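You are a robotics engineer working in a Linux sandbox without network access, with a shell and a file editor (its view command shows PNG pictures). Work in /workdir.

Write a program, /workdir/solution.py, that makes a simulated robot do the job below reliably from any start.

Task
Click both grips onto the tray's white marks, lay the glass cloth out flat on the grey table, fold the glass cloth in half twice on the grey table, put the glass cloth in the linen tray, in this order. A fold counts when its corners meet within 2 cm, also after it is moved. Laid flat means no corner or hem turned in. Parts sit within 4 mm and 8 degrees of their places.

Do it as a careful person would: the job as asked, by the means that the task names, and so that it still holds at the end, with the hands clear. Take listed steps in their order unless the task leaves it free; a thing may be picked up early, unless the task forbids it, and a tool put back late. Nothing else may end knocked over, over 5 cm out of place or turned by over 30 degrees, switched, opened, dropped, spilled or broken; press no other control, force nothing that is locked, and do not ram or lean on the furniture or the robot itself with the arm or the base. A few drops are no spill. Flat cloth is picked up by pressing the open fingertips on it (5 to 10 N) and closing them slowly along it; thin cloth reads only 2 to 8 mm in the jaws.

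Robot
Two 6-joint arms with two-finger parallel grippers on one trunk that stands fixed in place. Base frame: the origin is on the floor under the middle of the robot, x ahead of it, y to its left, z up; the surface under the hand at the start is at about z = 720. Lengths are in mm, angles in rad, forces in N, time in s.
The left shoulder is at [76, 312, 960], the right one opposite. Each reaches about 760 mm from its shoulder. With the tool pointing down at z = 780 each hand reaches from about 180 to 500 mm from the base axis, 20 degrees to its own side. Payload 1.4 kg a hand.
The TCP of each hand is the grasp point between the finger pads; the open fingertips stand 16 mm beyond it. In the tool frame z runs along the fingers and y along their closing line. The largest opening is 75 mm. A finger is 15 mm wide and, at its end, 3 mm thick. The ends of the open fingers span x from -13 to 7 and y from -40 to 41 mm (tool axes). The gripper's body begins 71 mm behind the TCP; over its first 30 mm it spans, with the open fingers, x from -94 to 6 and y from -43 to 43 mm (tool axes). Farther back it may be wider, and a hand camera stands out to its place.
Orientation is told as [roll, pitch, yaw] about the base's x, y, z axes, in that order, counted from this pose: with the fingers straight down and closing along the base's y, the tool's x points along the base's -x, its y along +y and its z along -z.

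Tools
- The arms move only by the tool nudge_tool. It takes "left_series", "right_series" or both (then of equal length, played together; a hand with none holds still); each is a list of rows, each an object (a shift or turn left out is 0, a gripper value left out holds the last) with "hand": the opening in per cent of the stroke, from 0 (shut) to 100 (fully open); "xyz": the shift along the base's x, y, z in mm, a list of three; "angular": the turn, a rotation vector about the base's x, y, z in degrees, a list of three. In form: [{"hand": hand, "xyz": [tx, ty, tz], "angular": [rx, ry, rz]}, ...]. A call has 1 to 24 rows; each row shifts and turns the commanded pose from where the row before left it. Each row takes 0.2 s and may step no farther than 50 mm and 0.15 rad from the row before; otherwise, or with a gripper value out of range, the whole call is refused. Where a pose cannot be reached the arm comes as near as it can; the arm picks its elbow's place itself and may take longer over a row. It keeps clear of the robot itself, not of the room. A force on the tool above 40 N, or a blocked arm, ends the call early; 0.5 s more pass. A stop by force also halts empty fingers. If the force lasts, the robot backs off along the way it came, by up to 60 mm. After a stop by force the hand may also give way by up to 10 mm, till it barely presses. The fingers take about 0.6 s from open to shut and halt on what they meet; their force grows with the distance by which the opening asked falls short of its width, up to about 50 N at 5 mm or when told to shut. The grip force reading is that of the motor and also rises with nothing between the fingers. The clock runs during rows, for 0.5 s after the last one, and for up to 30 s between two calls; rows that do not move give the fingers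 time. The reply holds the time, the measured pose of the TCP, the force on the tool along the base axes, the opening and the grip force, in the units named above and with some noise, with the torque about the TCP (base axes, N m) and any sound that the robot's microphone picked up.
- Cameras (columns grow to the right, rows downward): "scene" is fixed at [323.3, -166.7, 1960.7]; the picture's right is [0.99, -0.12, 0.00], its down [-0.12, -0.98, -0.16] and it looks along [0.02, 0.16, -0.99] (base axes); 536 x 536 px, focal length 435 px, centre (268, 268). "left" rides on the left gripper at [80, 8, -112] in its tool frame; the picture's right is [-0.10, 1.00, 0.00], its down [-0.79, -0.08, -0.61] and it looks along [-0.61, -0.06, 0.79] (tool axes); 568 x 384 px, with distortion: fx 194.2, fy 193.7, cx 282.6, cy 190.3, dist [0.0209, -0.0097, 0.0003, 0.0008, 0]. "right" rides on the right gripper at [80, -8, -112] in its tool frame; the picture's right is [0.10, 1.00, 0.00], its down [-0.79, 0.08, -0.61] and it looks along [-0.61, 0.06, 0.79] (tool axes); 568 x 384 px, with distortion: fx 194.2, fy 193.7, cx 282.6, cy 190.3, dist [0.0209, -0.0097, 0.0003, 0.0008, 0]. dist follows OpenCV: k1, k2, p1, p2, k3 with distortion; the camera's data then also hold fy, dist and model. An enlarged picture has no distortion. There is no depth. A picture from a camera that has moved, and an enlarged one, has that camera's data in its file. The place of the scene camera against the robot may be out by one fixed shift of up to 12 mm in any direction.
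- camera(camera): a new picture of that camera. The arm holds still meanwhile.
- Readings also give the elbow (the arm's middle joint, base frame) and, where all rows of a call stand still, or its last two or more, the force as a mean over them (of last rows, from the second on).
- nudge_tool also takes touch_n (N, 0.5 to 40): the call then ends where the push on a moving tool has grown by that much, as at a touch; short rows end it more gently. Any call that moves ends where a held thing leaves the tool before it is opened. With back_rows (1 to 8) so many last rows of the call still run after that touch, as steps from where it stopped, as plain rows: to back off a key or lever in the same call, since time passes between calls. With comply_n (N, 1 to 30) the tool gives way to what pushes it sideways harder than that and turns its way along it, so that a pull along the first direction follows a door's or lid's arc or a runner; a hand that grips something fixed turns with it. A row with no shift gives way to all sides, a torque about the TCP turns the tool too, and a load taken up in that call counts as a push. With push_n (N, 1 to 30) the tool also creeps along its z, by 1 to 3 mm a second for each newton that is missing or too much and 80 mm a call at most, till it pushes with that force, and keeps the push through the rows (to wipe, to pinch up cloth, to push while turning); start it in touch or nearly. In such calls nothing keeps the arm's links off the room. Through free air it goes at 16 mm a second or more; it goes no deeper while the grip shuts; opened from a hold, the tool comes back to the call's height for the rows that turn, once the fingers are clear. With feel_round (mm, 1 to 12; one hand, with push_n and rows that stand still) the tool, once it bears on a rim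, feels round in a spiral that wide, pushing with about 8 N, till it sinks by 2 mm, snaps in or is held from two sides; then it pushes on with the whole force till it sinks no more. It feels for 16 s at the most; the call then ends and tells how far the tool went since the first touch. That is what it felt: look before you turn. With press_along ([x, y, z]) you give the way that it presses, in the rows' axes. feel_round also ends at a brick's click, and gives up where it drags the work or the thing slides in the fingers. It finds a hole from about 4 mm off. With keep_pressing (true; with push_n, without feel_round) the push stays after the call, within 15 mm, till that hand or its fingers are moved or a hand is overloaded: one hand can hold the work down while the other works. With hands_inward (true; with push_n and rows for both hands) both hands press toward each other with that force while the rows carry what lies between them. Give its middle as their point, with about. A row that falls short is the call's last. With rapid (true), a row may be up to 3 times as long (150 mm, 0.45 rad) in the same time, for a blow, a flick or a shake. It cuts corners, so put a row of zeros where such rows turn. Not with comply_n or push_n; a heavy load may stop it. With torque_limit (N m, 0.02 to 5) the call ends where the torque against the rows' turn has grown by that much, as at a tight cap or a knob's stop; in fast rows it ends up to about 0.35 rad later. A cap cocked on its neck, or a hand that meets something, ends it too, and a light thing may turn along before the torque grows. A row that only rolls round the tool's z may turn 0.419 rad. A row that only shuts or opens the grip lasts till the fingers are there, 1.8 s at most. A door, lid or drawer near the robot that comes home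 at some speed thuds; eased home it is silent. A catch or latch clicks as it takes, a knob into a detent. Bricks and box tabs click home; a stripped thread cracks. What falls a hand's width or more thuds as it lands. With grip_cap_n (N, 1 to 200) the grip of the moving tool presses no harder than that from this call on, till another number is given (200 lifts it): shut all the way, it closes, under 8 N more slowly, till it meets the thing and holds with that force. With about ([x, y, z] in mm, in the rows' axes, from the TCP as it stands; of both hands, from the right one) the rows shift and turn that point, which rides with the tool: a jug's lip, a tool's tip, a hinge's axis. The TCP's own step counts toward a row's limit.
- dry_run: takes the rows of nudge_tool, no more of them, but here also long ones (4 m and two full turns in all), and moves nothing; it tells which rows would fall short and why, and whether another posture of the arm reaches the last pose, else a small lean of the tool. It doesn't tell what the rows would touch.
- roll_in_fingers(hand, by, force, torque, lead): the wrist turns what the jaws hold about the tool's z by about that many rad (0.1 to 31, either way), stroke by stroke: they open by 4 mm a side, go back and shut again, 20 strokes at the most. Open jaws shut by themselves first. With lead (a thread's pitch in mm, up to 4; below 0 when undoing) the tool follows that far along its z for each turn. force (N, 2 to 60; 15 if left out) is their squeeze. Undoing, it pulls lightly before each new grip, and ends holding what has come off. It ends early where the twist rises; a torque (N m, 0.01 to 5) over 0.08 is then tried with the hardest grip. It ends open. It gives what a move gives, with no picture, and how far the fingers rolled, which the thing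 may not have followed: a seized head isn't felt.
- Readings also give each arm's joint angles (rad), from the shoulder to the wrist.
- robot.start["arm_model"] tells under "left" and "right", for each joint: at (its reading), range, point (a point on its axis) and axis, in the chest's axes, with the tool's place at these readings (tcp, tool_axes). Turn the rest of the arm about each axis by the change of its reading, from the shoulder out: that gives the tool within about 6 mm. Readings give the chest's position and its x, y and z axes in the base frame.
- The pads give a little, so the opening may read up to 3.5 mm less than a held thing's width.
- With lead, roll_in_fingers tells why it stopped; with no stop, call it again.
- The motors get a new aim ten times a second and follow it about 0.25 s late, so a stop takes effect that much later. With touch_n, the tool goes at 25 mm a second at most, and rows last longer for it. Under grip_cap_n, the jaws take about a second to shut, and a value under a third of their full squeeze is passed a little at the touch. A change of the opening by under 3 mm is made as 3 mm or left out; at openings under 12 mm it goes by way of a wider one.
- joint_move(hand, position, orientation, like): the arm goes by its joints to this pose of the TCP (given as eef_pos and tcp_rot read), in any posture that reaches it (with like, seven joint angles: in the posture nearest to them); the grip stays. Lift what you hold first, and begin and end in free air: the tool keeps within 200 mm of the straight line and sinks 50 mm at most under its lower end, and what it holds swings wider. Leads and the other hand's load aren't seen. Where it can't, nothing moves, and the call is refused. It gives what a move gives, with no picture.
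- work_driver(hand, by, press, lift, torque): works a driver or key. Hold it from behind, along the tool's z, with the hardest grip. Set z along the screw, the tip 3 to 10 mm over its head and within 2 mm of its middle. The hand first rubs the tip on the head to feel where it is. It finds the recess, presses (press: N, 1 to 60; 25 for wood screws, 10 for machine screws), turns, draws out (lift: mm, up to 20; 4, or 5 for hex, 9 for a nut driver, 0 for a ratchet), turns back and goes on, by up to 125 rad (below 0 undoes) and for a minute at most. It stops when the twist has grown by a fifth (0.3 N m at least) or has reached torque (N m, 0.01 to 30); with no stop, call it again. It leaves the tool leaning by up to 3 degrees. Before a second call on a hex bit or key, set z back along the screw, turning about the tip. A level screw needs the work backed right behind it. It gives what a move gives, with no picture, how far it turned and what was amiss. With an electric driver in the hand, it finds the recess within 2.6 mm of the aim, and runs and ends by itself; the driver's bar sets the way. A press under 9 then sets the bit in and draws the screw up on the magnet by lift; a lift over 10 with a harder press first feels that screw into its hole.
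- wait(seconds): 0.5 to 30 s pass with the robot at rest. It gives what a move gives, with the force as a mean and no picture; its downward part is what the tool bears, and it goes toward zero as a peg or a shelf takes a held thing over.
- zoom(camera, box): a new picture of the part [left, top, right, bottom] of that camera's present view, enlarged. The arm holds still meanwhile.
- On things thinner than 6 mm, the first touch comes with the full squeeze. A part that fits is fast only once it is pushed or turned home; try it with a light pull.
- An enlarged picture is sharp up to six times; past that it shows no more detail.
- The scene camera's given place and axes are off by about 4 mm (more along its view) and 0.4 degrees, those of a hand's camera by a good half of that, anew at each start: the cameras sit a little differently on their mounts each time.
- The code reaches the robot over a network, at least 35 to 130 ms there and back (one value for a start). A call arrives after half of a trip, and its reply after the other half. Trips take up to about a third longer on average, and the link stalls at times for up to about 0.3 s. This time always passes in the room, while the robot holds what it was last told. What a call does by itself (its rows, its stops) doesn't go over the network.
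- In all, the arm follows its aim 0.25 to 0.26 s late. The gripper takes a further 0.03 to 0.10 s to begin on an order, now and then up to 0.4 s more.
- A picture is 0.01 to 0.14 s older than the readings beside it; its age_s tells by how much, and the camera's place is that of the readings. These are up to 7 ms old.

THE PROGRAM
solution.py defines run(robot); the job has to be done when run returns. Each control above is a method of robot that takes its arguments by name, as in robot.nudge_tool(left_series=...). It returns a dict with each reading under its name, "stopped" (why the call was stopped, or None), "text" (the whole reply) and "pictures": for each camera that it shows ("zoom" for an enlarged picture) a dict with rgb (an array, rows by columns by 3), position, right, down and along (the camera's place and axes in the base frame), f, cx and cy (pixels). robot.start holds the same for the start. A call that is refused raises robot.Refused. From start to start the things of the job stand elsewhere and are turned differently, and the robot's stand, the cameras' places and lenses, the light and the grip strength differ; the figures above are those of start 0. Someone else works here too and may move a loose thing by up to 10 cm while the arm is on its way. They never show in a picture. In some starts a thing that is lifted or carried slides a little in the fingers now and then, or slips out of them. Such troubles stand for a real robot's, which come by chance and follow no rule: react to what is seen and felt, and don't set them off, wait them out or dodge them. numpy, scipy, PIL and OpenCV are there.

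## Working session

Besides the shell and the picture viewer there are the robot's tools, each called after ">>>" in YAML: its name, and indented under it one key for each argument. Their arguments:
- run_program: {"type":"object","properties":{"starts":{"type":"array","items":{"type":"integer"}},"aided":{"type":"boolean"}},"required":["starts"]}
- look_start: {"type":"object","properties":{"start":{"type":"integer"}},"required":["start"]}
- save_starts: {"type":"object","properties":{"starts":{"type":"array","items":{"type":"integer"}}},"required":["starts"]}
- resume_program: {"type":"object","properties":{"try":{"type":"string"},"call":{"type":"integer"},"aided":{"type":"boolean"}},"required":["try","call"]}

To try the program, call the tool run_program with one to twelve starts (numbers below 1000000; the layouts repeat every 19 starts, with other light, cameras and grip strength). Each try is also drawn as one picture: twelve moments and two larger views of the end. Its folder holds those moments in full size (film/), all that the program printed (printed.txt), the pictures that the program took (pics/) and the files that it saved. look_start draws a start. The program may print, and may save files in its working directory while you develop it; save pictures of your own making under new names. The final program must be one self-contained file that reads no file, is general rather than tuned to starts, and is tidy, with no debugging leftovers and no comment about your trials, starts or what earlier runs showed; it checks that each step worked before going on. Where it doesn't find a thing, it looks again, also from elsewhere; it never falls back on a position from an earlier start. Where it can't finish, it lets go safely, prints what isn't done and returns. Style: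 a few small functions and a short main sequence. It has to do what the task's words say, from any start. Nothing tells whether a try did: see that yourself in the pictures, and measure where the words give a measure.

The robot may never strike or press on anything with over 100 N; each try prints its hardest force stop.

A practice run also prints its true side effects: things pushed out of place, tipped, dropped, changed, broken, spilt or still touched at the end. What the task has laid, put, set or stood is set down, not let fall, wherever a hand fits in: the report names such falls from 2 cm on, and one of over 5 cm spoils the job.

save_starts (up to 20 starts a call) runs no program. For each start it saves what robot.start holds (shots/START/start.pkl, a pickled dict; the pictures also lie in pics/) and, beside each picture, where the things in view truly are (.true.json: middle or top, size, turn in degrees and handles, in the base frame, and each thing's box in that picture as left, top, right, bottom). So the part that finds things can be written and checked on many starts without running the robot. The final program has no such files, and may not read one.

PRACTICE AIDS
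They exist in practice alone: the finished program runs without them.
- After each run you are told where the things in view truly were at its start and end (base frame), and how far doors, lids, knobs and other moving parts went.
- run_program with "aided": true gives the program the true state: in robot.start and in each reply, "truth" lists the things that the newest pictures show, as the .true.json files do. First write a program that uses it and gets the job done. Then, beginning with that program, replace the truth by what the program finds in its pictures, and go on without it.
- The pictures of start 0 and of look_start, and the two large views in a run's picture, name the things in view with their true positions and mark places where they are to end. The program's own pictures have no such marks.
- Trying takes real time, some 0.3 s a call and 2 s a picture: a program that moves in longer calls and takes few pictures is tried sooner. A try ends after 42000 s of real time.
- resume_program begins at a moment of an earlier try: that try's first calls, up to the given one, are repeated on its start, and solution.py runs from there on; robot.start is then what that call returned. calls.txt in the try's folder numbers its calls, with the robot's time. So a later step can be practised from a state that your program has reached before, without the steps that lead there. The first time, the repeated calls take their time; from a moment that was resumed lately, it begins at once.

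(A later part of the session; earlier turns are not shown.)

```bash
cd /workdir && cat src/3_tray.py src/0_dev.py && cat rep.sh b.sh strip.py sub.py
```

```text
# ---------------------------------------------------------------- the tray and its grips

FLOOR, RIM, WALL = TABLE + 5, TABLE + 40, 4.0
GRIP_LENGTH, GRIP_WIDTH, GRIP_HEIGHT = 80.0, 14.0, 22.0
SLOT = 12.0  # how far a grip goes down over the rim
GRASP = 20.0  # from a held grip's foot up to the TCP
CARRY = RIM + GRASP + 9
NEAR, FAR = -1, 1


class Tray(namedtuple("Tray", "centre yaw bare")):
    """The tray's place, and the sides whose white marks are in view."""

    HALF = np.array([165.0, 125.0])

    def point(self, along, across, z):
        return at(self.centre, z) + along * heading(self.yaw) + across * heading(self.yaw + 90)

    def local(self, places):
        return (places - at(self.centre, 0)) @ np.c_[heading(self.yaw), heading(self.yaw + 90)]

    def mark(self, side):
        return self.point(side * (self.HALF[0] - WALL / 2), 0, RIM)

    def right_edge(self):
        return min(self.point(end * self.HALF[0], -self.HALF[1], 0)[1] for end in (NEAR, FAR))

    def level_under(self, place):
        """The height at which a grip's foot stands there."""
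        beyond = (np.abs(self.local(place)) - self.HALF).max()
        return FLOOR if beyond < -8 else TABLE if beyond > 6 else RIM - SLOT + 2

    def outline(self, view):
        """The yellow silhouette: the rim where a wall is seen from within, else the wall's shaded foot, and the marks' ends."""
        radius, points, tangents = 20.0, [], []
        for quarter, signs in enumerate(((1, 1), (-1, 1), (-1, -1), (1, -1))):
            hub, start = self.point(*(self.HALF - radius) * signs, 0), self.yaw + 90 * quarter
            steps = [(angle, 0.0) for angle in range(0, 90, 6)] + [(90, run) for run in np.arange(0, 2 * (self.HALF[quarter % 2] - radius), 2.0)]
            points += [hub + radius * heading(start + angle) + run * heading(start + 180) for angle, run in steps]
            tangents += [heading(start + angle + 90) for angle, _ in steps]
        points, tangents = np.array(points), np.array(tangents)
        points[:, 2] = np.where(np.cross(tangents, view.centre - points)[:, 2] > 0, RIM - 1, TABLE + 9)
        yellow = np.abs(self.local(points)[:, 1]) > GRIP_LENGTH / 2 + 6
        pieces = [(points[yellow], tangents[yellow])]
        for side in self.bare:
            for end in (-1, 1):
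                over = np.array([self.point(side * (self.HALF[0] - min(run, WALL)), end * GRIP_LENGTH / 2, RIM - max(run - WALL, 0)) for run in range(14)])
                pieces.append((over[:-1], -side * end * np.diff(over, axis=0)))
        return [np.vstack(part) for part in zip(*pieces)]


def find_tray(look, bare=()):
    points = grid(at((450, 250), RIM), 400, step=4)
    yellow = ndimage.binary_opening(look(points[100, 100], 400).sample(points, yellowness) > 0)
    centre, size, line = rectangle_round(points[cluster(yellow, 8)])
    if np.abs(size - 2 * Tray.HALF).max() > 40:
        raise Trouble("the tray is not in sight")
    rough = np.r_[centre, line]
    view = look(centre, 210)

    def tray(change):
        return Tray(rough[:2] + change[:2], rough[2] + change[2], tuple(bare))

    change = align(*borders(yellowness(view.image)), lambda c: drawn(view, *tray(c).outline(view)), np.diag([15.0, 15.0, 5.0]) ** 2)[0]
    print("   tray", tray(change).centre, round(tray(change).yaw, 2), [(t["centre"], t["yaw"] + 90) for t in true_things(None, "linen tray") if "centre" in t])  # DEV
    return tray(change)


def find_grips(view, centre, half):
    """The middles and bearings of dark bars of a grip's size."""
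    points = grid(centre, half, step=0.5)
    dark, found = view.sample(points, darkness), []
    for least in (0.14, 0.07, 0.0, -0.07):  # the strictest first, since it leaves out a bar's shadow
        labels, _ = ndimage.label(cv2.morphologyEx((dark > least).astype(np.uint8), cv2.MORPH_OPEN, np.ones((9, 9))))
        for label in np.nonzero(np.bincount(labels.ravel())[1:] > 2500)[0] + 1:
            blob = points[labels == label]
            spreads, axes = np.linalg.eigh(np.cov(blob[:, :2].T))
            width, length = np.sqrt(12 * np.abs(spreads))
            bar = 11.5 < width < 30 and 70 < length < 95 and len(blob) / 4 > 0.96 * width * length and np.percentile(dark[labels == label], 85) > 0.1
            if bar and all(norm(blob.mean(0) - other) > 10 for other, _ in found):
                print("      grip", blob.mean(0), round(width, 1), round(length, 1), round(bearing(axes[:, 1]), 1), least, round(len(blob) / 4 / width / length, 2))  # DEV
                found.append((blob.mean(0), bearing(axes[:, 1])))
    return found


def loose_grip(look, tray, side):
    """The loose grip that is nearest to a mark."""
    grips = find_grips(look(tray.centre, 270), at(tray.centre, FLOOR + GRIP_HEIGHT / 2), 260)
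    loose = [grip for grip in grips if all(norm(grip[0] - tray.mark(done)) > 45 for done in (NEAR, FAR) if done not in tray.bare)]
    loose = [grip for grip in loose if grip[0][0] > TRUNK + 15]  # the robot's own stand has dark bars too
    if not loose:
        raise Trouble("no loose grip is in sight")
    return min(loose, key=lambda grip: (tray.level_under(grip[0]) == TABLE, norm(grip[0] - tray.mark(side))))


def astride(rig, place, line):
    """The left tool upright at a place, set to close across a line."""
    poses = [Pose(place, facing(wrap(line + 90, 180) - 90 + half)) for half in (0, 180)]
    poses = [pose for pose in poses if rig.reaches("left", pose) and rig.reaches("left", raised(pose, 30))]
    if not poses:
        raise Trouble("a place on the tray is out of reach")
    return min(poses, key=lambda pose: abs(rig.arms["left"].solve(pose)[0][5]) + 0.2 * norm(turn_between(pose.rot, rig.pose("left").rot)))


def holds(rig, width):
    return abs(rig.width("left") - width + 1) < 2.5


def grasp(rig, goal, width):
    """Come down astride a thing of that width and shut the fingers on it."""
    rig.jaws(["left"], width + 28)
    rig.settle({"left": raised(goal, 26)}, within=2)
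    rig.settle({"left": goal}, within=2, tries=1)
    rig.jaws(["left"], 0)
    if not holds(rig, width):
        raise Trouble("the fingers did not get hold")


def pick_grip(rig, tray, centre, line):
    """Take a grip by its middle and lift it just over the rim's height."""
    foot = tray.level_under(centre)
    goal = astride(rig, at(centre, foot + GRASP), line)
    rig.jaws(["left"], 60)
    for height in (100, 55):
        rig.travel({"left": raised(goal, height)})
        view = rig.locate("left", tray.outline, yellowness)
    seen = [grip for grip in find_grips(view, at(centre, foot + GRIP_HEIGHT / 2), 70) if norm((grip[0] - centre)[:2]) < 20]
    if not seen:
        raise Trouble("the grip is no longer there")
    centre, line = seen[0]
    goal = Pose(at(centre, foot + GRASP), turn(np.radians(wrap(line - bearing(goal.rot[:, 0]), 180)) * UP) @ goal.rot)
    grasp(rig, goal, GRIP_WIDTH)
    rig.move({"left": Pose(at(centre, CARRY), goal.rot)}, step=20)


def held_middle(view, pose):
    """How far the middle of the held grip lies from the TCP, judged by its sides and its end under the camera."""
    line = bearing(-pose.rot[:, 0])
    top = grid(pose.pos - 27 * heading(line) + (GRIP_HEIGHT - GRASP - 1) * UP, (6, 16), line, 0.25)
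    least = next((least for least in (0.0, 0.07, 0.14) if biggest(view.sample(top, darkness) > least).mean() * 32 < GRIP_WIDTH + 1), 0.2)  # leaves out shadows
    dark = biggest(view.sample(top, darkness) > least)
    if abs(dark.mean() * 32 - GRIP_WIDTH) > 4:
        raise Trouble("the grip does not lie straight in the fingers")
    across = (top[dark].mean(0) - pose.pos) @ heading(line + 90)
    foot = grid(pose.pos - 40 * heading(line) + across * heading(line + 90) - GRASP * UP, (25, 16), line, 0.25)
    ends = np.where(biggest(view.sample(foot, darkness) > least), (foot - pose.pos) @ heading(line), 0.0).min(0)
    along = np.sort(ends)[12] + GRIP_LENGTH / 2
    print("      held", round(along, 1), round(across, 1), "width", round(dark.mean() * 32, 1), least)  # DEV
    return along * heading(line) + across * heading(line + 90)


def mark_middle(view, tray, side, line):
    """The middle of a white mark, judged by its end under the camera."""
    colours = view.sample(grid(tray.mark(side) - GRIP_LENGTH / 2 * heading(line) - UP, (15, 0.5), line, 0.25)).mean(1)
    whiteness = colours[:, 2] / (colours[:, 1] + 1)
    bare, white = np.median(whiteness[:12]), np.median(whiteness[-12:])
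    print("      mark", round(15 - 30 * np.mean(whiteness > (bare + white) / 2), 1), round(bare, 2), round(white, 2))  # DEV
    if white - bare < 0.15:
        raise Trouble("the white mark is not in sight")
    return tray.mark(side) + (15 - 30 * np.mean(whiteness > (bare + white) / 2)) * heading(line)


def line_up(rig, tray, side):
    """Bring the held grip over a mark; gives the pose in which it would sit home."""
    over = astride(rig, at(tray.mark(side), CARRY), tray.yaw + 90)
    rig.travel({"left": Pose(over.pos - 45 * side * heading(tray.yaw), over.rot)})
    view, along = rig.locate("left", tray.outline, yellowness), -over.rot[:, 0]
    seat = mark_middle(view, tray, side, bearing(along)) - held_middle(view, rig.pose("left")) + (GRASP - SLOT) * UP
    rig.settle({"left": Pose(seat + (SLOT + 7) * UP, over.rot)}, within=2.5)
    before = rig.pose("left").pos
    rig.locate("left", tray._replace(bare=[other for other in tray.bare if other != side]).outline, yellowness)
    return Pose(seat + along * (along @ (rig.pose("left").pos - before)), over.rot)


def slot_on(rig, seat):
    """Lower the held grip over the rim; where it lands on the rim's top, try a little to each side."""
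    for offset in (0, 1.4, -1.4, 2.8, -2.8):
        goal = Pose(seat.pos + offset * seat.rot[:, 1], seat.rot)
        rig.settle({"left": raised(goal, SLOT + 4)}, within=0.8)
        rig.glance("left"); true_grips(rig, "over")  # DEV
        for force in (2, 9):
            rig.press({"left": raised(goal, 5)}, force)
            print(f"      in {offset} {force}", rig.pose('left').pos - goal.pos)  # DEV
            if rig.pose("left").pos[2] < seat.pos[2] + 0.6 * SLOT:
                return goal
    raise Trouble("the grip would not go over the rim")


def press_home(rig, seat):
    """Slot the held grip on and press till it snaps, which it does only right on its mark."""
    clicks = rig.clicks
    for offset in (-0.5, -3, 2, -5.5, 4.5):
        goal = slot_on(rig, Pose(seat.pos + offset * seat.rot[:, 0], seat.rot))
        for force in (9, 16, 22, 27):
            with suppress(Trouble):
                rig.press({"left": goal}, force)
            print(f"      press {offset} {force}", rig.pose('left').pos - goal.pos, rig.now["left_contact_force"][2])  # DEV
            if rig.clicks > clicks:
                return
        rig.move({"left": raised(goal, SLOT + 4)}, step=10)
    raise Trouble("the grip did not snap on")


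def fit_grip(rig, tray, side):
    """Take a loose grip and click it on; one that will not go on is stood back in the tray."""
    pick_grip(rig, tray, *search(rig, loose_grip, tray, side))
    try:
        press_home(rig, line_up(rig, tray, side))
    except Trouble:
        if holds(rig, GRIP_WIDTH):
            rot = facing(bearing(-rig.pose("left").rot[:, 0]))
            rig.travel({"left": Pose(at(rig.pose("left").pos, CARRY + 15), rot)})
            rig.move({"left": [Pose(tray.point(0, 0, z), rot) for z in (CARRY + 15, FLOOR + GRASP)]}, step=15)
        raise


def slide_tray(rig, tray, target):
    """Slide the tray by its left wall till it stands like another one, or as much of the way as the reach allows."""
    for share, along, lean in product((1.0, 0.6, 0.3), (-80, -50, -110, 0, 60), (10, 15, 20, 5, 25, 0, 30)):
        stop = Tray(tray.centre + share * (target.centre - tray.centre), tray.yaw + share * (target.yaw - tray.yaw), ())
        start, goal = (Pose(each.point(along, Tray.HALF[1] - WALL / 2, RIM + 4), facing(each.yaw, lean)) for each in (tray, stop))
        if all(rig.reaches("left", raised(pose, height)) for pose in (start, goal) for height in (0, 60)):
            break
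    else:
        raise Trouble("the tray is out of reach")
    rig.jaws(["left"], 34)
    rig.travel({"left": raised(start, 60)})
    rig.locate("left", tray.outline, yellowness)
    grasp(rig, start, WALL)
    rig.settle({"left": goal}, within=4, tries=2)


def bring_tray(rig, target, within=12):
    """Slide the tray till the camera shows it at a place."""
    for _ in range(5):
        try:
            tray = search(rig, find_tray)
            if norm(tray.centre - target.centre) < within and abs(tray.yaw - target.yaw) < within / 3:
                return tray
            slide_tray(rig, tray, target)
        except Trouble as trouble:
            print(f"Looking again: {trouble}.")
        let_go(rig, ["left"])
    raise Trouble("the tray would not slide")


def shift_needed(rig, tray, side, margin):
    """How far ahead the tray has to go for a mark to be within reach by a margin."""
    for shift in range(0, 200, 5):
        with suppress(Trouble):
            astride(rig, at(tray.mark(side), CARRY) + side * (margin - shift) * heading(0), tray.yaw + 90)
            return -side * shift
    raise Trouble("the tray is out of reach")


def fit_grips(rig):
    """Click on the near grip and then the far one, sliding the tray so that each mark is within reach."""
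    bare = [NEAR, FAR]
    for _ in range(14):
        try:
            tray = search(rig, find_tray, bare)
            true_grips(rig)  # DEV
            if not bare:
                return
            if shift_needed(rig, tray, bare[0], 12):
                slide_tray(rig, tray, tray._replace(centre=tray.centre + (shift_needed(rig, tray, bare[0], 25), 0)))
            else:
                fit_grip(rig, tray, bare[0])
                bare.pop(0)
        except Trouble as trouble:
            print(f"Looking again: {trouble}.")
        let_go(rig, ["left"])
    raise Trouble("the grips would not go on")

# DEV-BEGIN
import pickle, time, builtins
LOG = open("log.txt", "a", buffering=1) if __name__ != "__main__" else None
def print(*a, **k):
    builtins.print(*a, **k, file=LOG)
def notes(reply):
    extra = [l for l in reply["text"].split("\n") if not l.startswith(("t:", "left_", "right_", "chest", "left joints allow", "right joints allow", "stops so far", "hardest press"))]
    if extra: print("   note:", reply["t"], [e[:150] for e in extra])

COUNT = [0]
def save(name, image):
    COUNT[0] += 1
    cv2.imwrite(f"d{COUNT[0]:03d}_{name}.png", np.clip(image[:, :, ::-1], 0, 255).astype(np.uint8))

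def show_fit(rig, hand, view, points, change, after, fitted, seen, before):
    e = rig.error(hand, rig.joints(hand)); sd = np.sqrt(np.diag(after))
    print(f"   locate#{COUNT[0] + 1}", hand, "chg", change[:3], np.degrees(change[3:]), "err", e[:3], np.degrees(e[3:]), "sd", sd[:3], np.degrees(sd[3:]), "fit", fitted, "/", seen, "chi", round(change @ np.linalg.solve(before, change), 1))
    im = view.image.copy()
    for q in view.pixels(points)[::3]:
        if 0 <= q[0] < im.shape[1] - 1 and 0 <= q[1] < im.shape[0] - 1: im[int(q[1] + 0.5), int(q[0] + 0.5)] = (255, 0, 0)
    save("loc_" + hand, im)

def show(rig, tag, hands=HANDS):
    for h in hands:
        print(f"{tag} t={rig.now['t']} {h}", rig.pose(h).pos, "lag", rig.read(h).pos - rig.aim[h].pos, np.degrees(turn_between(rig.aim[h].rot, rig.read(h).rot)), "F", np.array(rig.now[h + "_contact_force"]), "w", rig.width(h))

RIG = []
def true_things(rig, name):
    rig = rig or (RIG[0] if RIG else None)
    return [x for x in (getattr(rig, "truth", None) or []) if x["name"] == name]

def true_corners(rig):
    for t in true_things(rig, "glass cloth"):
        c = np.array(t["own_corners"])
        print("   TRUE cloth", c.astype(int).tolist(), t["lies_open"], t["top_z"], "01,12,23,30,02,13:", np.array([norm(c[i] - c[j]) for i, j in ((0, 1), (1, 2), (2, 3), (3, 0), (0, 2), (1, 3))]), {k: v for k, v in t.items() if k not in ("name", "centre", "corners", "own_corners", "top_z", "lies_open")})
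        return c

def dump(rig):
    print("STATE", rig.now["t"], repr(dict(state=np.r_[rig.calibration.state, rig.mount["left"], rig.mount["right"]].round(5).tolist())))

def true_grips(rig, tag=""):
    trays = [t for t in true_things(rig, "linen tray") if "centre" in t]
    for g in true_things(rig, "tray grip"):
        if trays and (not tag or g["centre"][2] > 740):
            t = trays[0]; d = np.array(g["centre"]) - t["centre"]
            print("   TRUE grip", tag, "in tray", np.array([d @ heading(t["yaw"] + 90), d @ heading(t["yaw"] + 180)]), g["foot_top_z"], "yaw", wrap(g["yaw"] - t["yaw"], 180), "tilt", g["tilt"], "tray", t["centre"][:2], t["yaw"] + 90)
# DEV-END

# DEV-BEGIN
def restore(rig, state):
    rig.calibration.state = np.array(state[:15]); rig.calibration.spread *= 0.15
    if len(state) > 15: rig.mount = {"left": np.array(state[15:18]), "right": np.array(state[18:21])}
S17 = [-3e-05, -0.00263, 0.00853, -0.06736, -0.00308, 0.07092, -0.0169, 0.00509, -0.02083, -0.02843, 0.01307, 0.01047, -3.3957, -8.29311, -0.1647]
# DEV-END
# DEV-BEGIN
BOX = [150, 60, 420, 240]
def peek(rig, hands, tag=""):
    for h in hands:
        save("peek", rig.robot.zoom(camera=h, box=BOX)["pictures"]["zoom"]["rgb"])
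    if not hands: save("peek", rig.look((450, -100), 420).image)
    for h in list(hands) + ["left"]:
        rig.glance(h); c = true_things(rig, "glass cloth")
        if c: break
    c = np.array(c[0]["own_corners"]) if c else np.zeros((4, 3))
    print("   peek", tag, [rig.pose(h).pos.round().astype(int).tolist() for h in hands], "c0", c[0].astype(int), "0-3", (c[0] - c[3]).astype(int), "1-2", (c[1] - c[2]).astype(int), "0-1", (c[0] - c[1]).astype(int), "3-2", (c[3] - c[2]).astype(int))
# DEV-END
# DEV-BEGIN
def var(rig, bit):
    if not hasattr(rig, "bits"):
        rig.bits = int(abs(rig.scene.centre[0]) * 10) % 4; print("   BITS", rig.bits & 1, rig.bits >> 1)
    return rig.bits >> bit & 1
# DEV-END
#!/bin/bash
for d in $(ls -dv runs/$1_start*); do echo -n "${d#*start}: "; grep "TRUE cloth" $d/log.txt | tail -1 | sed 's/.*13://; s/{}//' | tr '\n' ' '; grep -h "^STEP\|Looking\|SEARCH\|RETRY\|Not done" $d/log.txt | cut -c1-70 | tr '\n' ' ' | sed 's/STEP //g'; echo; done
grep "note:" runs/$1_start*/log.txt | grep -v snap | sed 's/.*start//; s/.log.txt: *note//' | cut -c1-150 | head -20
#!/bin/bash
./mk.sh src/1_core.py src/0_dev.py src/2_vision.py src/3_tray.py src/4_see.py src/5_cloth.py "$@"
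#!/usr/bin/env python3
# builds the final solution.py from src/, without the DEV lines
import re, py_compile
text = "".join(open(f"/workdir/src/{n}.py").read() for n in ("1_core", "2_vision", "3_tray", "4_see", "5_cloth", "6_main"))
text = "".join(l for l in text.splitlines(True) if not l.rstrip().endswith("# DEV"))
text = re.sub(r"\n{4,}", "\n\n\n", text)
open("/workdir/solution.py", "w").write(text)
py_compile.compile("/workdir/solution.py", doraise=True)
print("stripped", len(text.splitlines()))
def sub(p, *pairs):
    s=open(p).read()
    for a,b in pairs:
        assert a in s, (p,a)
        s=s.replace(a,b)
    open(p,'w').write(s)
def cut(p, a, b, new):
    s=open(p).read(); i=s.index(a); j=s.index(b,i)
    open(p,'w').write(s[:i]+new+s[j:])
```

```bash
cd /workdir; cat dev/u11.py dev/u12.py dev/u10.py
```

```text
import glob,re,sys
import numpy as np
np.set_printoptions(precision=2,suppress=True,linewidth=170)
num=lambda s:[float(x) for x in re.findall(r'-?\d+\.?\d*',s)]
R=[]
for run in sys.argv[1:]:
  for f in sorted(glob.glob(f'runs/{run}_start*/log.txt')):
    T=open(f).read()
    if 'STEP stow' not in T or 'TRUE cloth' not in T: continue
    pre,a=T.split('STEP slide')[0].rsplit('STEP fold2',1); a=a.split('\n')
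    C=lambda l:np.array(eval(l[l.index('[['):l.index(']]')+2]))
    c1=C([l for l in pre.split('\n') if 'TRUE cloth' in l][-1]); b1=num([l for l in pre.split('\n') if l.startswith('   box')][-1])
    top=[num(l) for l in a if 'top stripe' in l]; low=[num(l)[0] for l in a if l.startswith('   lower')]
    c=C([l for l in a if 'TRUE cloth' in l][-1]); cf=C([l for l in a if 'TRUE cloth' in l][0]); box=num([l for l in a if l.startswith('   box')][-1])
    ac=np.array([np.cos(np.radians(box[5])),np.sin(np.radians(box[5])),0])
    R.append((round((c[2]-c[0])@ac,1),round((c[3]-c[0])@ac,1),round((c[1]-c[0])@ac,1),f[5:-8],top[-1],len(top),top[0][-1],low,(cf[0]-c1[0])[0],round(box[5]-b1[5],1)))
for r in sorted(R): print(*r)
y=np.array([r[0] for r in R]); X=np.array([r[4] for r in R]); n=np.array([r[5]>1 for r in R])
for name,A in (('none',X[:,:0]),('now',np.array([np.polyval(np.polyfit(np.arange(-130,-54,15),x[:6],1),20) for x in X])[:,None]),('hand',X[:,6:]),('0,5',X[:,[0,5]]),('0,5,hand',X[:,[0,5,6]]),('+n',np.c_[X[:,[0,5,6]],n])):
    A=np.c_[A,np.ones(len(y))]; k=np.linalg.lstsq(A,y,rcond=None)[0]; print(name,k,(y-A@k).std())
import glob,re,sys,itertools
import numpy as np
np.set_printoptions(precision=1,suppress=True,linewidth=170)
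num=lambda s:[float(x) for x in re.findall(r'-?\d+\.?\d*',s)]
R=[]
for run in sys.argv[1:]:
  for f in sorted(glob.glob(f'runs/{run}_start*/log.txt')):
    T=open(f).read()
    if 'STEP stow' not in T or 'TRUE cloth' not in T: continue
    step=None;S={}
    for l in T.split('\n'):
        if l.startswith('STEP'): step=l.split()[1]
        if 'TRUE cloth' in l: S[step]=np.array(eval(l[l.index('[['):l.index(']]')+2]),float)
    st=S['stow']; st=np.c_[-st[:,1],st[:,0],st[:,2]]
    R.append((f[5:-8],np.array([S.get('unroll',S['fold2']),S['uncurl'],S['slide'],st])))
def D(c,d=(0,0),pairs=list(itertools.combinations(range(4),2)),k=3):
    c=c.copy(); c[2:,:2]+=d
    return max(np.linalg.norm((c[i]-c[j])[:k]) for i,j in pairs)
P4=[(0,1),(2,3),(0,3),(1,2)]
for n,c in R: print(n,'all',np.array([D(x) for x in c]),'four',np.array([D(x,pairs=P4) for x in c]))
G=[c for n,c in R if D(c[3])<40]
A=np.array([c-c[:,1:2] for c in G]); print('mean',A.mean(0)[:,[0,3,2],:2].reshape(4,6),'sd',A.std(0)[:,[0,3,2],:2].reshape(4,6),sep='\n')
for dL in (-2,0,2,4):
    print(dL,[ (dT,round(float(np.mean([1/(1+np.exp((20-max(min(D(c[0],(dT,dL)),D(c[1],(dT,dL))),D(c[3],(dT,dL))))/1.2)) for c in G])),2)) for dT in (-6,-4,-2,0,2)])
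import glob,re,sys
import numpy as np
num=lambda s:[float(x) for x in re.findall(r'-?\d+\.?\d*',s)]
R=[]
for run in sys.argv[1:]:
  for f in sorted(glob.glob(f'runs/{run}_start*/log.txt')):
    T=open(f).read()
    if 'STEP uncurl' not in T or 'TRUE cloth' not in T: continue
    a=T.split('STEP uncurl')[0].split('STEP fold2')[-1].split('\n')
    w=[num(l)[0] for l in a if 'peek pinched' in l]; ex=[num(l) for l in a if 'excess' in l]; ask=[num(l)[0] for l in a if l.startswith('   askew')]
    l=[l for l in a if 'TRUE cloth' in l][-1]; c=np.array(eval(l[l.index('[['):l.index(']]')+2])); box=num([l for l in a if l.startswith('   box')][-1])
    rolled=[num(l)[0] for l in a if 'rolled' in l]
    fin=num([l for l in T.split('\n') if 'TRUE cloth' in l][-1].split('13:')[1])
    way=np.array([-np.sin(np.radians(box[5])),np.cos(np.radians(box[5])),0])
    R.append((round((c[0]-c[3])@way),f[5:-8],w,ex,ask,rolled,box[3],max(fin)))
for r in sorted(R): print(*r)
```

```bash
cd /workdir && cp -r src src_old19 && python3 dev/u10.py 171 177 185 187 | cut -c1-200; python3 dev/u11.py 177 185 187 | cut -c1-220
```

```text
-15 177_start111 [4.1] [[-76.0, 12.5], [-51.0, -6.5]] [10.2, 6.0, 2.7] [81.25, 25.0] 251.3 24.1
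-14 185_start116 [3.9] [[-76.0, 2.5], [-64.0, 0.5]] [-16.0, -5.9, 1.0] [88.0, 24.0] 252.3 15.9
-13 177_start108 [4.5] [[-76.0, 5.5], [-57.0, -3.5]] [16.0, 13.7, -1.6] [10.0] 248.0 12.2
-12 177_start89 [4.0] [[-76.0, 14.5], [-50.0, 10.5]] [16.0, 0.5] [81.0, 32.0] 271.0 19.9
-10 177_start105 [4.9] [[-76.0, 9.5], [-54.0, 1.5]] [-0.8] [11.0] 252.0 13.9
-10 185_start112 [4.5] [[-76.0, 3.5], [-63.0, 2.5]] [-4.9, -8.5, 0.7] [24.75] 255.5 18.3
-8 177_start106 [4.0] [[-76.0, 8.5], [-54.0, 0.5]] [11.7, -1.8] [6.0] 250.3 79.6
-8 187_start134 [3.6] [[-76.0, 8.5], [-59.0, 6.5]] [-16.0, -2.5] [18.25] 262.1 9.8
-7 171_start101 [4.1] [[-76.0, 5.5], [-68.0, 4.5], [-62.0, 4.5], [-56.0, -1.5]] [-1.6] [13.0] 254.5 10.4
-7 187_start135 [4.1] [[-76.0, 6.5], [-61.0, 3.5]] [-16.0, 1.2] [16.0] 255.5 15.6
-6 185_start104 [4.8] [[-76.0, 2.5], [-64.0, -1.5]] [-9.6, -2.0] [14.0] 248.0 13.3
-6 185_start118 [4.2] [[-76.0, 3.5], [-63.0, 2.5]] [-16.0, -2.2] [12.0] 252.8 16.0
-6 185_start511 [4.3] [[-76.0, 3.5], [-63.0, 3.5]] [-1.7] [14.0] 256.3 8.4
-5 171_start96 [4.0] [[-76.0, 7.5], [-65.0, 4.5], [-59.0, 3.5]] [-9.6, -5.3, -3.6] [42.0] 254.2 15.0
-5 177_start107 [3.9] [[-76.0, 8.5], [-54.0, 0.5]] [0.7] [24.0] 251.2 8.2
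-5 177_start109 [4.2] [[-76.0, 16.5], [-48.0, 2.5]] [0.7] [12.0] 254.2 10.5
-5 177_start113 [4.4] [[-76.0, 10.5], [-53.0, 4.5]] [-3.8] [11.0] 254.9 8.4
-5 185_start114 [4.2] [[-76.0, 3.5], [-63.0, 1.5]] [-13.1, -6.3, -1.0] [12.5] 252.8 9.7
-5 185_start115 [3.9] [[-76.0, 2.5], [-64.0, 1.5]] [-11.5, -13.5, -1.2] [13.0] 252.1 11.9
-5 185_start500 [4.9] [[-76.0, 5.5], [-62.0, 2.5]] [-16.0, -0.4] [10.75] 253.5 16.3
-5 187_start129 [4.5] [[-76.0, 10.5], [-58.0, 3.5]] [-11.0, -0.6] [18.0] 258.0 11.9
-5 187_start130 [4.2] [[-76.0, 1.5], [-65.0, 1.5]] [-0.9] [8.0] 252.4 10.2
-4 187_start133 [3.9] [[-76.0, 5.5], [-62.0, 2.5]] [-7.7, -7.7, -5.8] [28.0] 252.7 10.3
-3 185_start117 [5.3] [[-76.0, 8.5], [-59.0, 1.5]] [-4.1, -8.5, -4.6] [26.75] 252.1 14.6
-3 185_start506 [4.0] [[-76.0, 0.5], [-65.0, 1.5]] [-12.6, -8.4, -0.3] [20.75] 256.6 13.4
-3 187_start132 [4.2] [[-76.0, 0.5], [-65.0, -0.5]] [-4.7, -1.7] [73.0, 21.25] 250.2 11.2
-3 187_start136 [4.2] [[-76.0, 14.5], [-55.0, 0.5]] [-11.5, -2.0] [28.0] 248.9 16.0
-2 177_start110 [4.8] [[-76.0, 13.5], [-50.0, 1.5]] [5.9, -1.6] [20.0] 251.6 12.2
-2 187_start131 [4.0] [[-76.0, 5.5], [-62.0, 3.5]] [-0.9] [26.0] 255.0 19.8
1 171_start92 [4.4] [[-76.0, 8.5], [-64.0, 2.5]] [3.4] [29.0] 251.7 12.1
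1 171_start99 [3.7] [[-76.0, 5.5], [-68.0, 1.5]] [-16.0, -3.6] [30.0] 255.4 12.0
2 171_start100 [4.2] [[-76.0, 15.5], [-54.0, 2.5]] [-10.1, -0.3] [28.0] 252.0 11.9
2 171_start102 [4.0] [[-76.0, 11.5], [-60.0, -1.5]] [5.5, -2.5] [34.25] 249.8 19.0
3 185_start119 [3.8] [[-76.0, 3.5], [-63.0, -1.5]] [-0.5] [29.0] 249.6 16.7
4 171_start88 [4.0] [[-76.0, 5.5], [-68.0, 1.5]] [-13.8, -1.9] [22.25] 252.8 11.1
4 171_start97 [4.2] [[-76.0, 5.5], [-68.0, 2.5]] [-5.3, -0.2] [80.0, 44.0] 250.7 24.4
6 185_start103 [4.6] [[-76.0, 3.5], [-63.0, -0.5]] [0.6] [23.0] 250.9 10.2
6 187_start128 [4.6] [[-76.0, 2.5], [-64.0, -0.5]] [-2.2] [15.0] 247.0 20.2
7 171_start95 [5.0] [[-76.0, 10.5], [-61.0, 2.5]] [-3.9] [28.0] 251.1 20.6
9 187_start138 [4.8] [[-76.0, 17.5], [-52.0, 2.5]] [-0.4] [40.0] 256.3 16.4
10 171_start94 [3.8] [[-76.0, 8.5], [-64.0, 3.5]] [-1.8] [78.0, 34.25] 256.1 15.0
10 187_start137 [6.1] [[-76.0, 16.5], [-53.0, 12.5]] [-7.9, 3.7] [34.0] 258.0 87.6
12 171_start98 [4.2] [[-76.0, 7.5], [-66.0, 2.5]] [2.2] [38.0] 251.6 23.1
-0.3 -5.2 11.8 187_start128 [-16.8, -16.2, -15.0, -13.2, -12.8, -12.5, 5.0] 1 5.0 [-2.6, -2.4, -4.3] -1 2.6
0.1 2.5 4.8 185_start511 [-16.4, -16.2, -15.4, -14.2, -12.9, -11.4, -1.9] 1 -1.9 [0.7, 0.5] 0 2.1
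3.2 -6.9 4.8 187_start131 [-17.0, -17.5, -15.8, -14.0, -13.0, -11.8, -2.0] 1 -2.0 [1.4, -0.6, -2.1] -2 1.7
4.9 -2.0 4.9 185_start103 [-18.2, -17.5, -16.0, -14.2, -12.7, -11.5, 6.5] 1 6.5 [-1.4, -1.2, -4.0] 0 1.2
7.9 1.0 11.0 185_start119 [-14.3, -14.3, -13.5, -12.3, -10.5, -10.3, 2.7] 1 2.7 [-0.2, 1.0, -2.0] 1 1.5
9.3 2.3 8.9 177_start108 [-16.0, -15.5, -14.8, -14.0, -13.0, -10.7, -16.2] 3 4.2 [-4.5, -1.5, 2.6, 7.9, 0.7] -5 1.7
10.0 0.1 9.9 185_start117 [-13.5, -13.5, -12.5, -13.0, -12.2, -11.2, 2.5] 3 -8.2 [4.8, 1.8, 2.4, 1.4, 2.2] 1 1.0
10.0 3.0 20.0 177_start111 [-12.8, -12.2, -11.2, -10.2, -9.0, -7.2, -12.5] 3 -0.2 [-1.0, 1.0, 7.1, 7.6, 5.0] -1 0.0
11.0 4.0 9.0 177_start109 [-11.5, -11.0, -10.3, -9.8, -8.8, -7.8, 7.5] 1 7.5 [-0.8, -0.6, 1.8] 0 -0.2
11.0 7.0 15.0 187_start136 [-9.8, -9.5, -9.5, -9.5, -9.0, -8.0, 1.0] 2 -6.7 [2.0, 2.7, 6.2, 6.3] 1 -0.2
11.9 7.8 7.1 185_start500 [-18.0, -17.2, -16.2, -15.2, -13.5, -11.2, 14.8] 2 1.3 [2.4, -0.6, -3.2, -3.4] -1 -1.4
12.0 7.0 13.0 177_start110 [-15.3, -14.5, -13.8, -13.0, -12.0, -10.8, 1.0] 2 7.5 [-3.1, -0.9, 1.7, 1.3] -2 1.2
12.0 7.9 13.1 187_start130 [-12.5, -11.8, -11.0, -10.5, -9.7, -9.2, 2.8] 1 2.8 [0.8, 0.5, 0.1] -2 -1.5
13.0 4.0 11.0 187_start133 [-13.5, -13.5, -13.2, -13.2, -12.5, -12.0, 5.3] 3 -8.0 [3.5, 1.5, 3.6, 2.7, 3.7] 1 0.3
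13.0 7.9 17.0 185_start118 [-9.8, -10.0, -10.0, -9.8, -9.0, -8.2, 7.0] 2 -8.0 [5.2, 2.5, 3.6, 4.9] 2 -0.7
13.0 8.9 14.0 185_start104 [-14.5, -14.0, -13.2, -12.5, -11.5, -10.7, 13.5] 2 5.8 [-2.7, -0.7, -2.7, -2.0] 1 -0.1
13.0 9.0 11.0 187_start132 [-18.3, -17.0, -16.0, -14.8, -13.5, -12.5, 8.7] 2 6.0 [-4.4, -0.6, -3.3, -3.1] 0 0.4
13.7 6.8 6.9 187_start138 [-12.5, -11.8, -11.5, -10.8, -9.8, -8.8, 5.8] 1 5.8 [-1.4, -1.2, -4.2] 2 0.3
13.8 8.7 4.1 187_start134 [-12.0, -12.0, -11.5, -11.5, -10.5, -9.5, 6.8] 2 -6.7 [6.2, 3.4, 1.8, 1.4] 1 -0.5
13.9 9.6 6.2 185_start115 [-13.8, -13.5, -13.0, -12.2, -11.0, -9.8, 10.3] 3 -7.0 [1.2, 0.7, 1.4, 2.3, 3.6] 1 -2.1
14.0 7.0 8.0 177_start113 [-15.8, -14.8, -14.5, -14.0, -13.0, -12.0, 1.2] 1 1.2 [1.7, -1.3, 0.8] 1 0.2
14.1 7.1 8.9 177_start107 [-10.2, -9.5, -9.0, -7.8, -7.8, -7.5, 4.0] 1 4.0 [2.5, 2.0, 2.7] 0 0.7
14.8 7.8 9.1 177_start105 [-11.7, -11.0, -10.7, -10.2, -9.2, -8.7, -3.0] 1 -3.0 [2.4, 2.1, 2.9] 0 -1.1
15.0 16.0 9.0 177_start106 [-19.1, -18.3, -17.6, -16.1, -14.3, -12.8, -3.1] 2 6.1 [-3.0, 2.0] -1 0.1
15.8 7.8 6.2 185_start114 [-13.5, -13.0, -12.2, -11.5, -10.5, -9.8, 9.8] 3 -4.0 [0.7, 0.7, -0.4, 0.9, 1.0] 0 -1.2
15.8 8.9 7.2 185_start506 [-15.0, -14.2, -13.5, -12.7, -11.2, -10.0, 14.5] 3 -1.7 [0.7, 2.2, -0.8, 0.3, 1.0] 1 -0.7
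15.9 8.9 7.1 187_start129 [-12.2, -11.8, -11.2, -10.8, -9.8, -8.8, 8.8] 2 -2.5 [2.0, 1.8, 1.1, 2.0] 1 -0.8
17.8 10.8 10.0 185_start116 [-13.8, -13.0, -11.8, -11.5, -10.2, -8.5, 10.8] 3 -8.8 [3.2, 1.4, 4.6, 3.0, 4.9] 2 -0.8
19.8 9.8 8.1 187_start135 [-12.5, -12.0, -10.8, -10.2, -9.2, -8.0, 4.2] 2 -10.0 [3.2, 1.5, 3.0, 3.1] 1 -1.5
20.3 13.2 8.1 187_start137 [-15.5, -14.8, -13.0, -11.8, -10.3, -8.2, 11.0] 2 -1.8 [-6.7, -0.2, -0.9, -3.2] 0 -0.7
21.2 12.3 7.3 185_start112 [-14.2, -13.7, -12.2, -11.7, -10.7, -9.0, 11.0] 3 -2.8 [2.3, 1.3, 1.2, -1.7, -1.6] -1 -3.4
none [12.29] 5.02700718606004
now [ 0.77 16.86] 4.813539041009226
hand [ 0.28 11.04] 4.63440416577454
0,5 [-0.35  1.88 26.01] 4.406907409796718
0,5,hand [-0.32  1.79  0.26 24.41] 4.006588722512749
+n [-0.2   1.54  0.2   4.59 20.92] 3.3869488163724855
```

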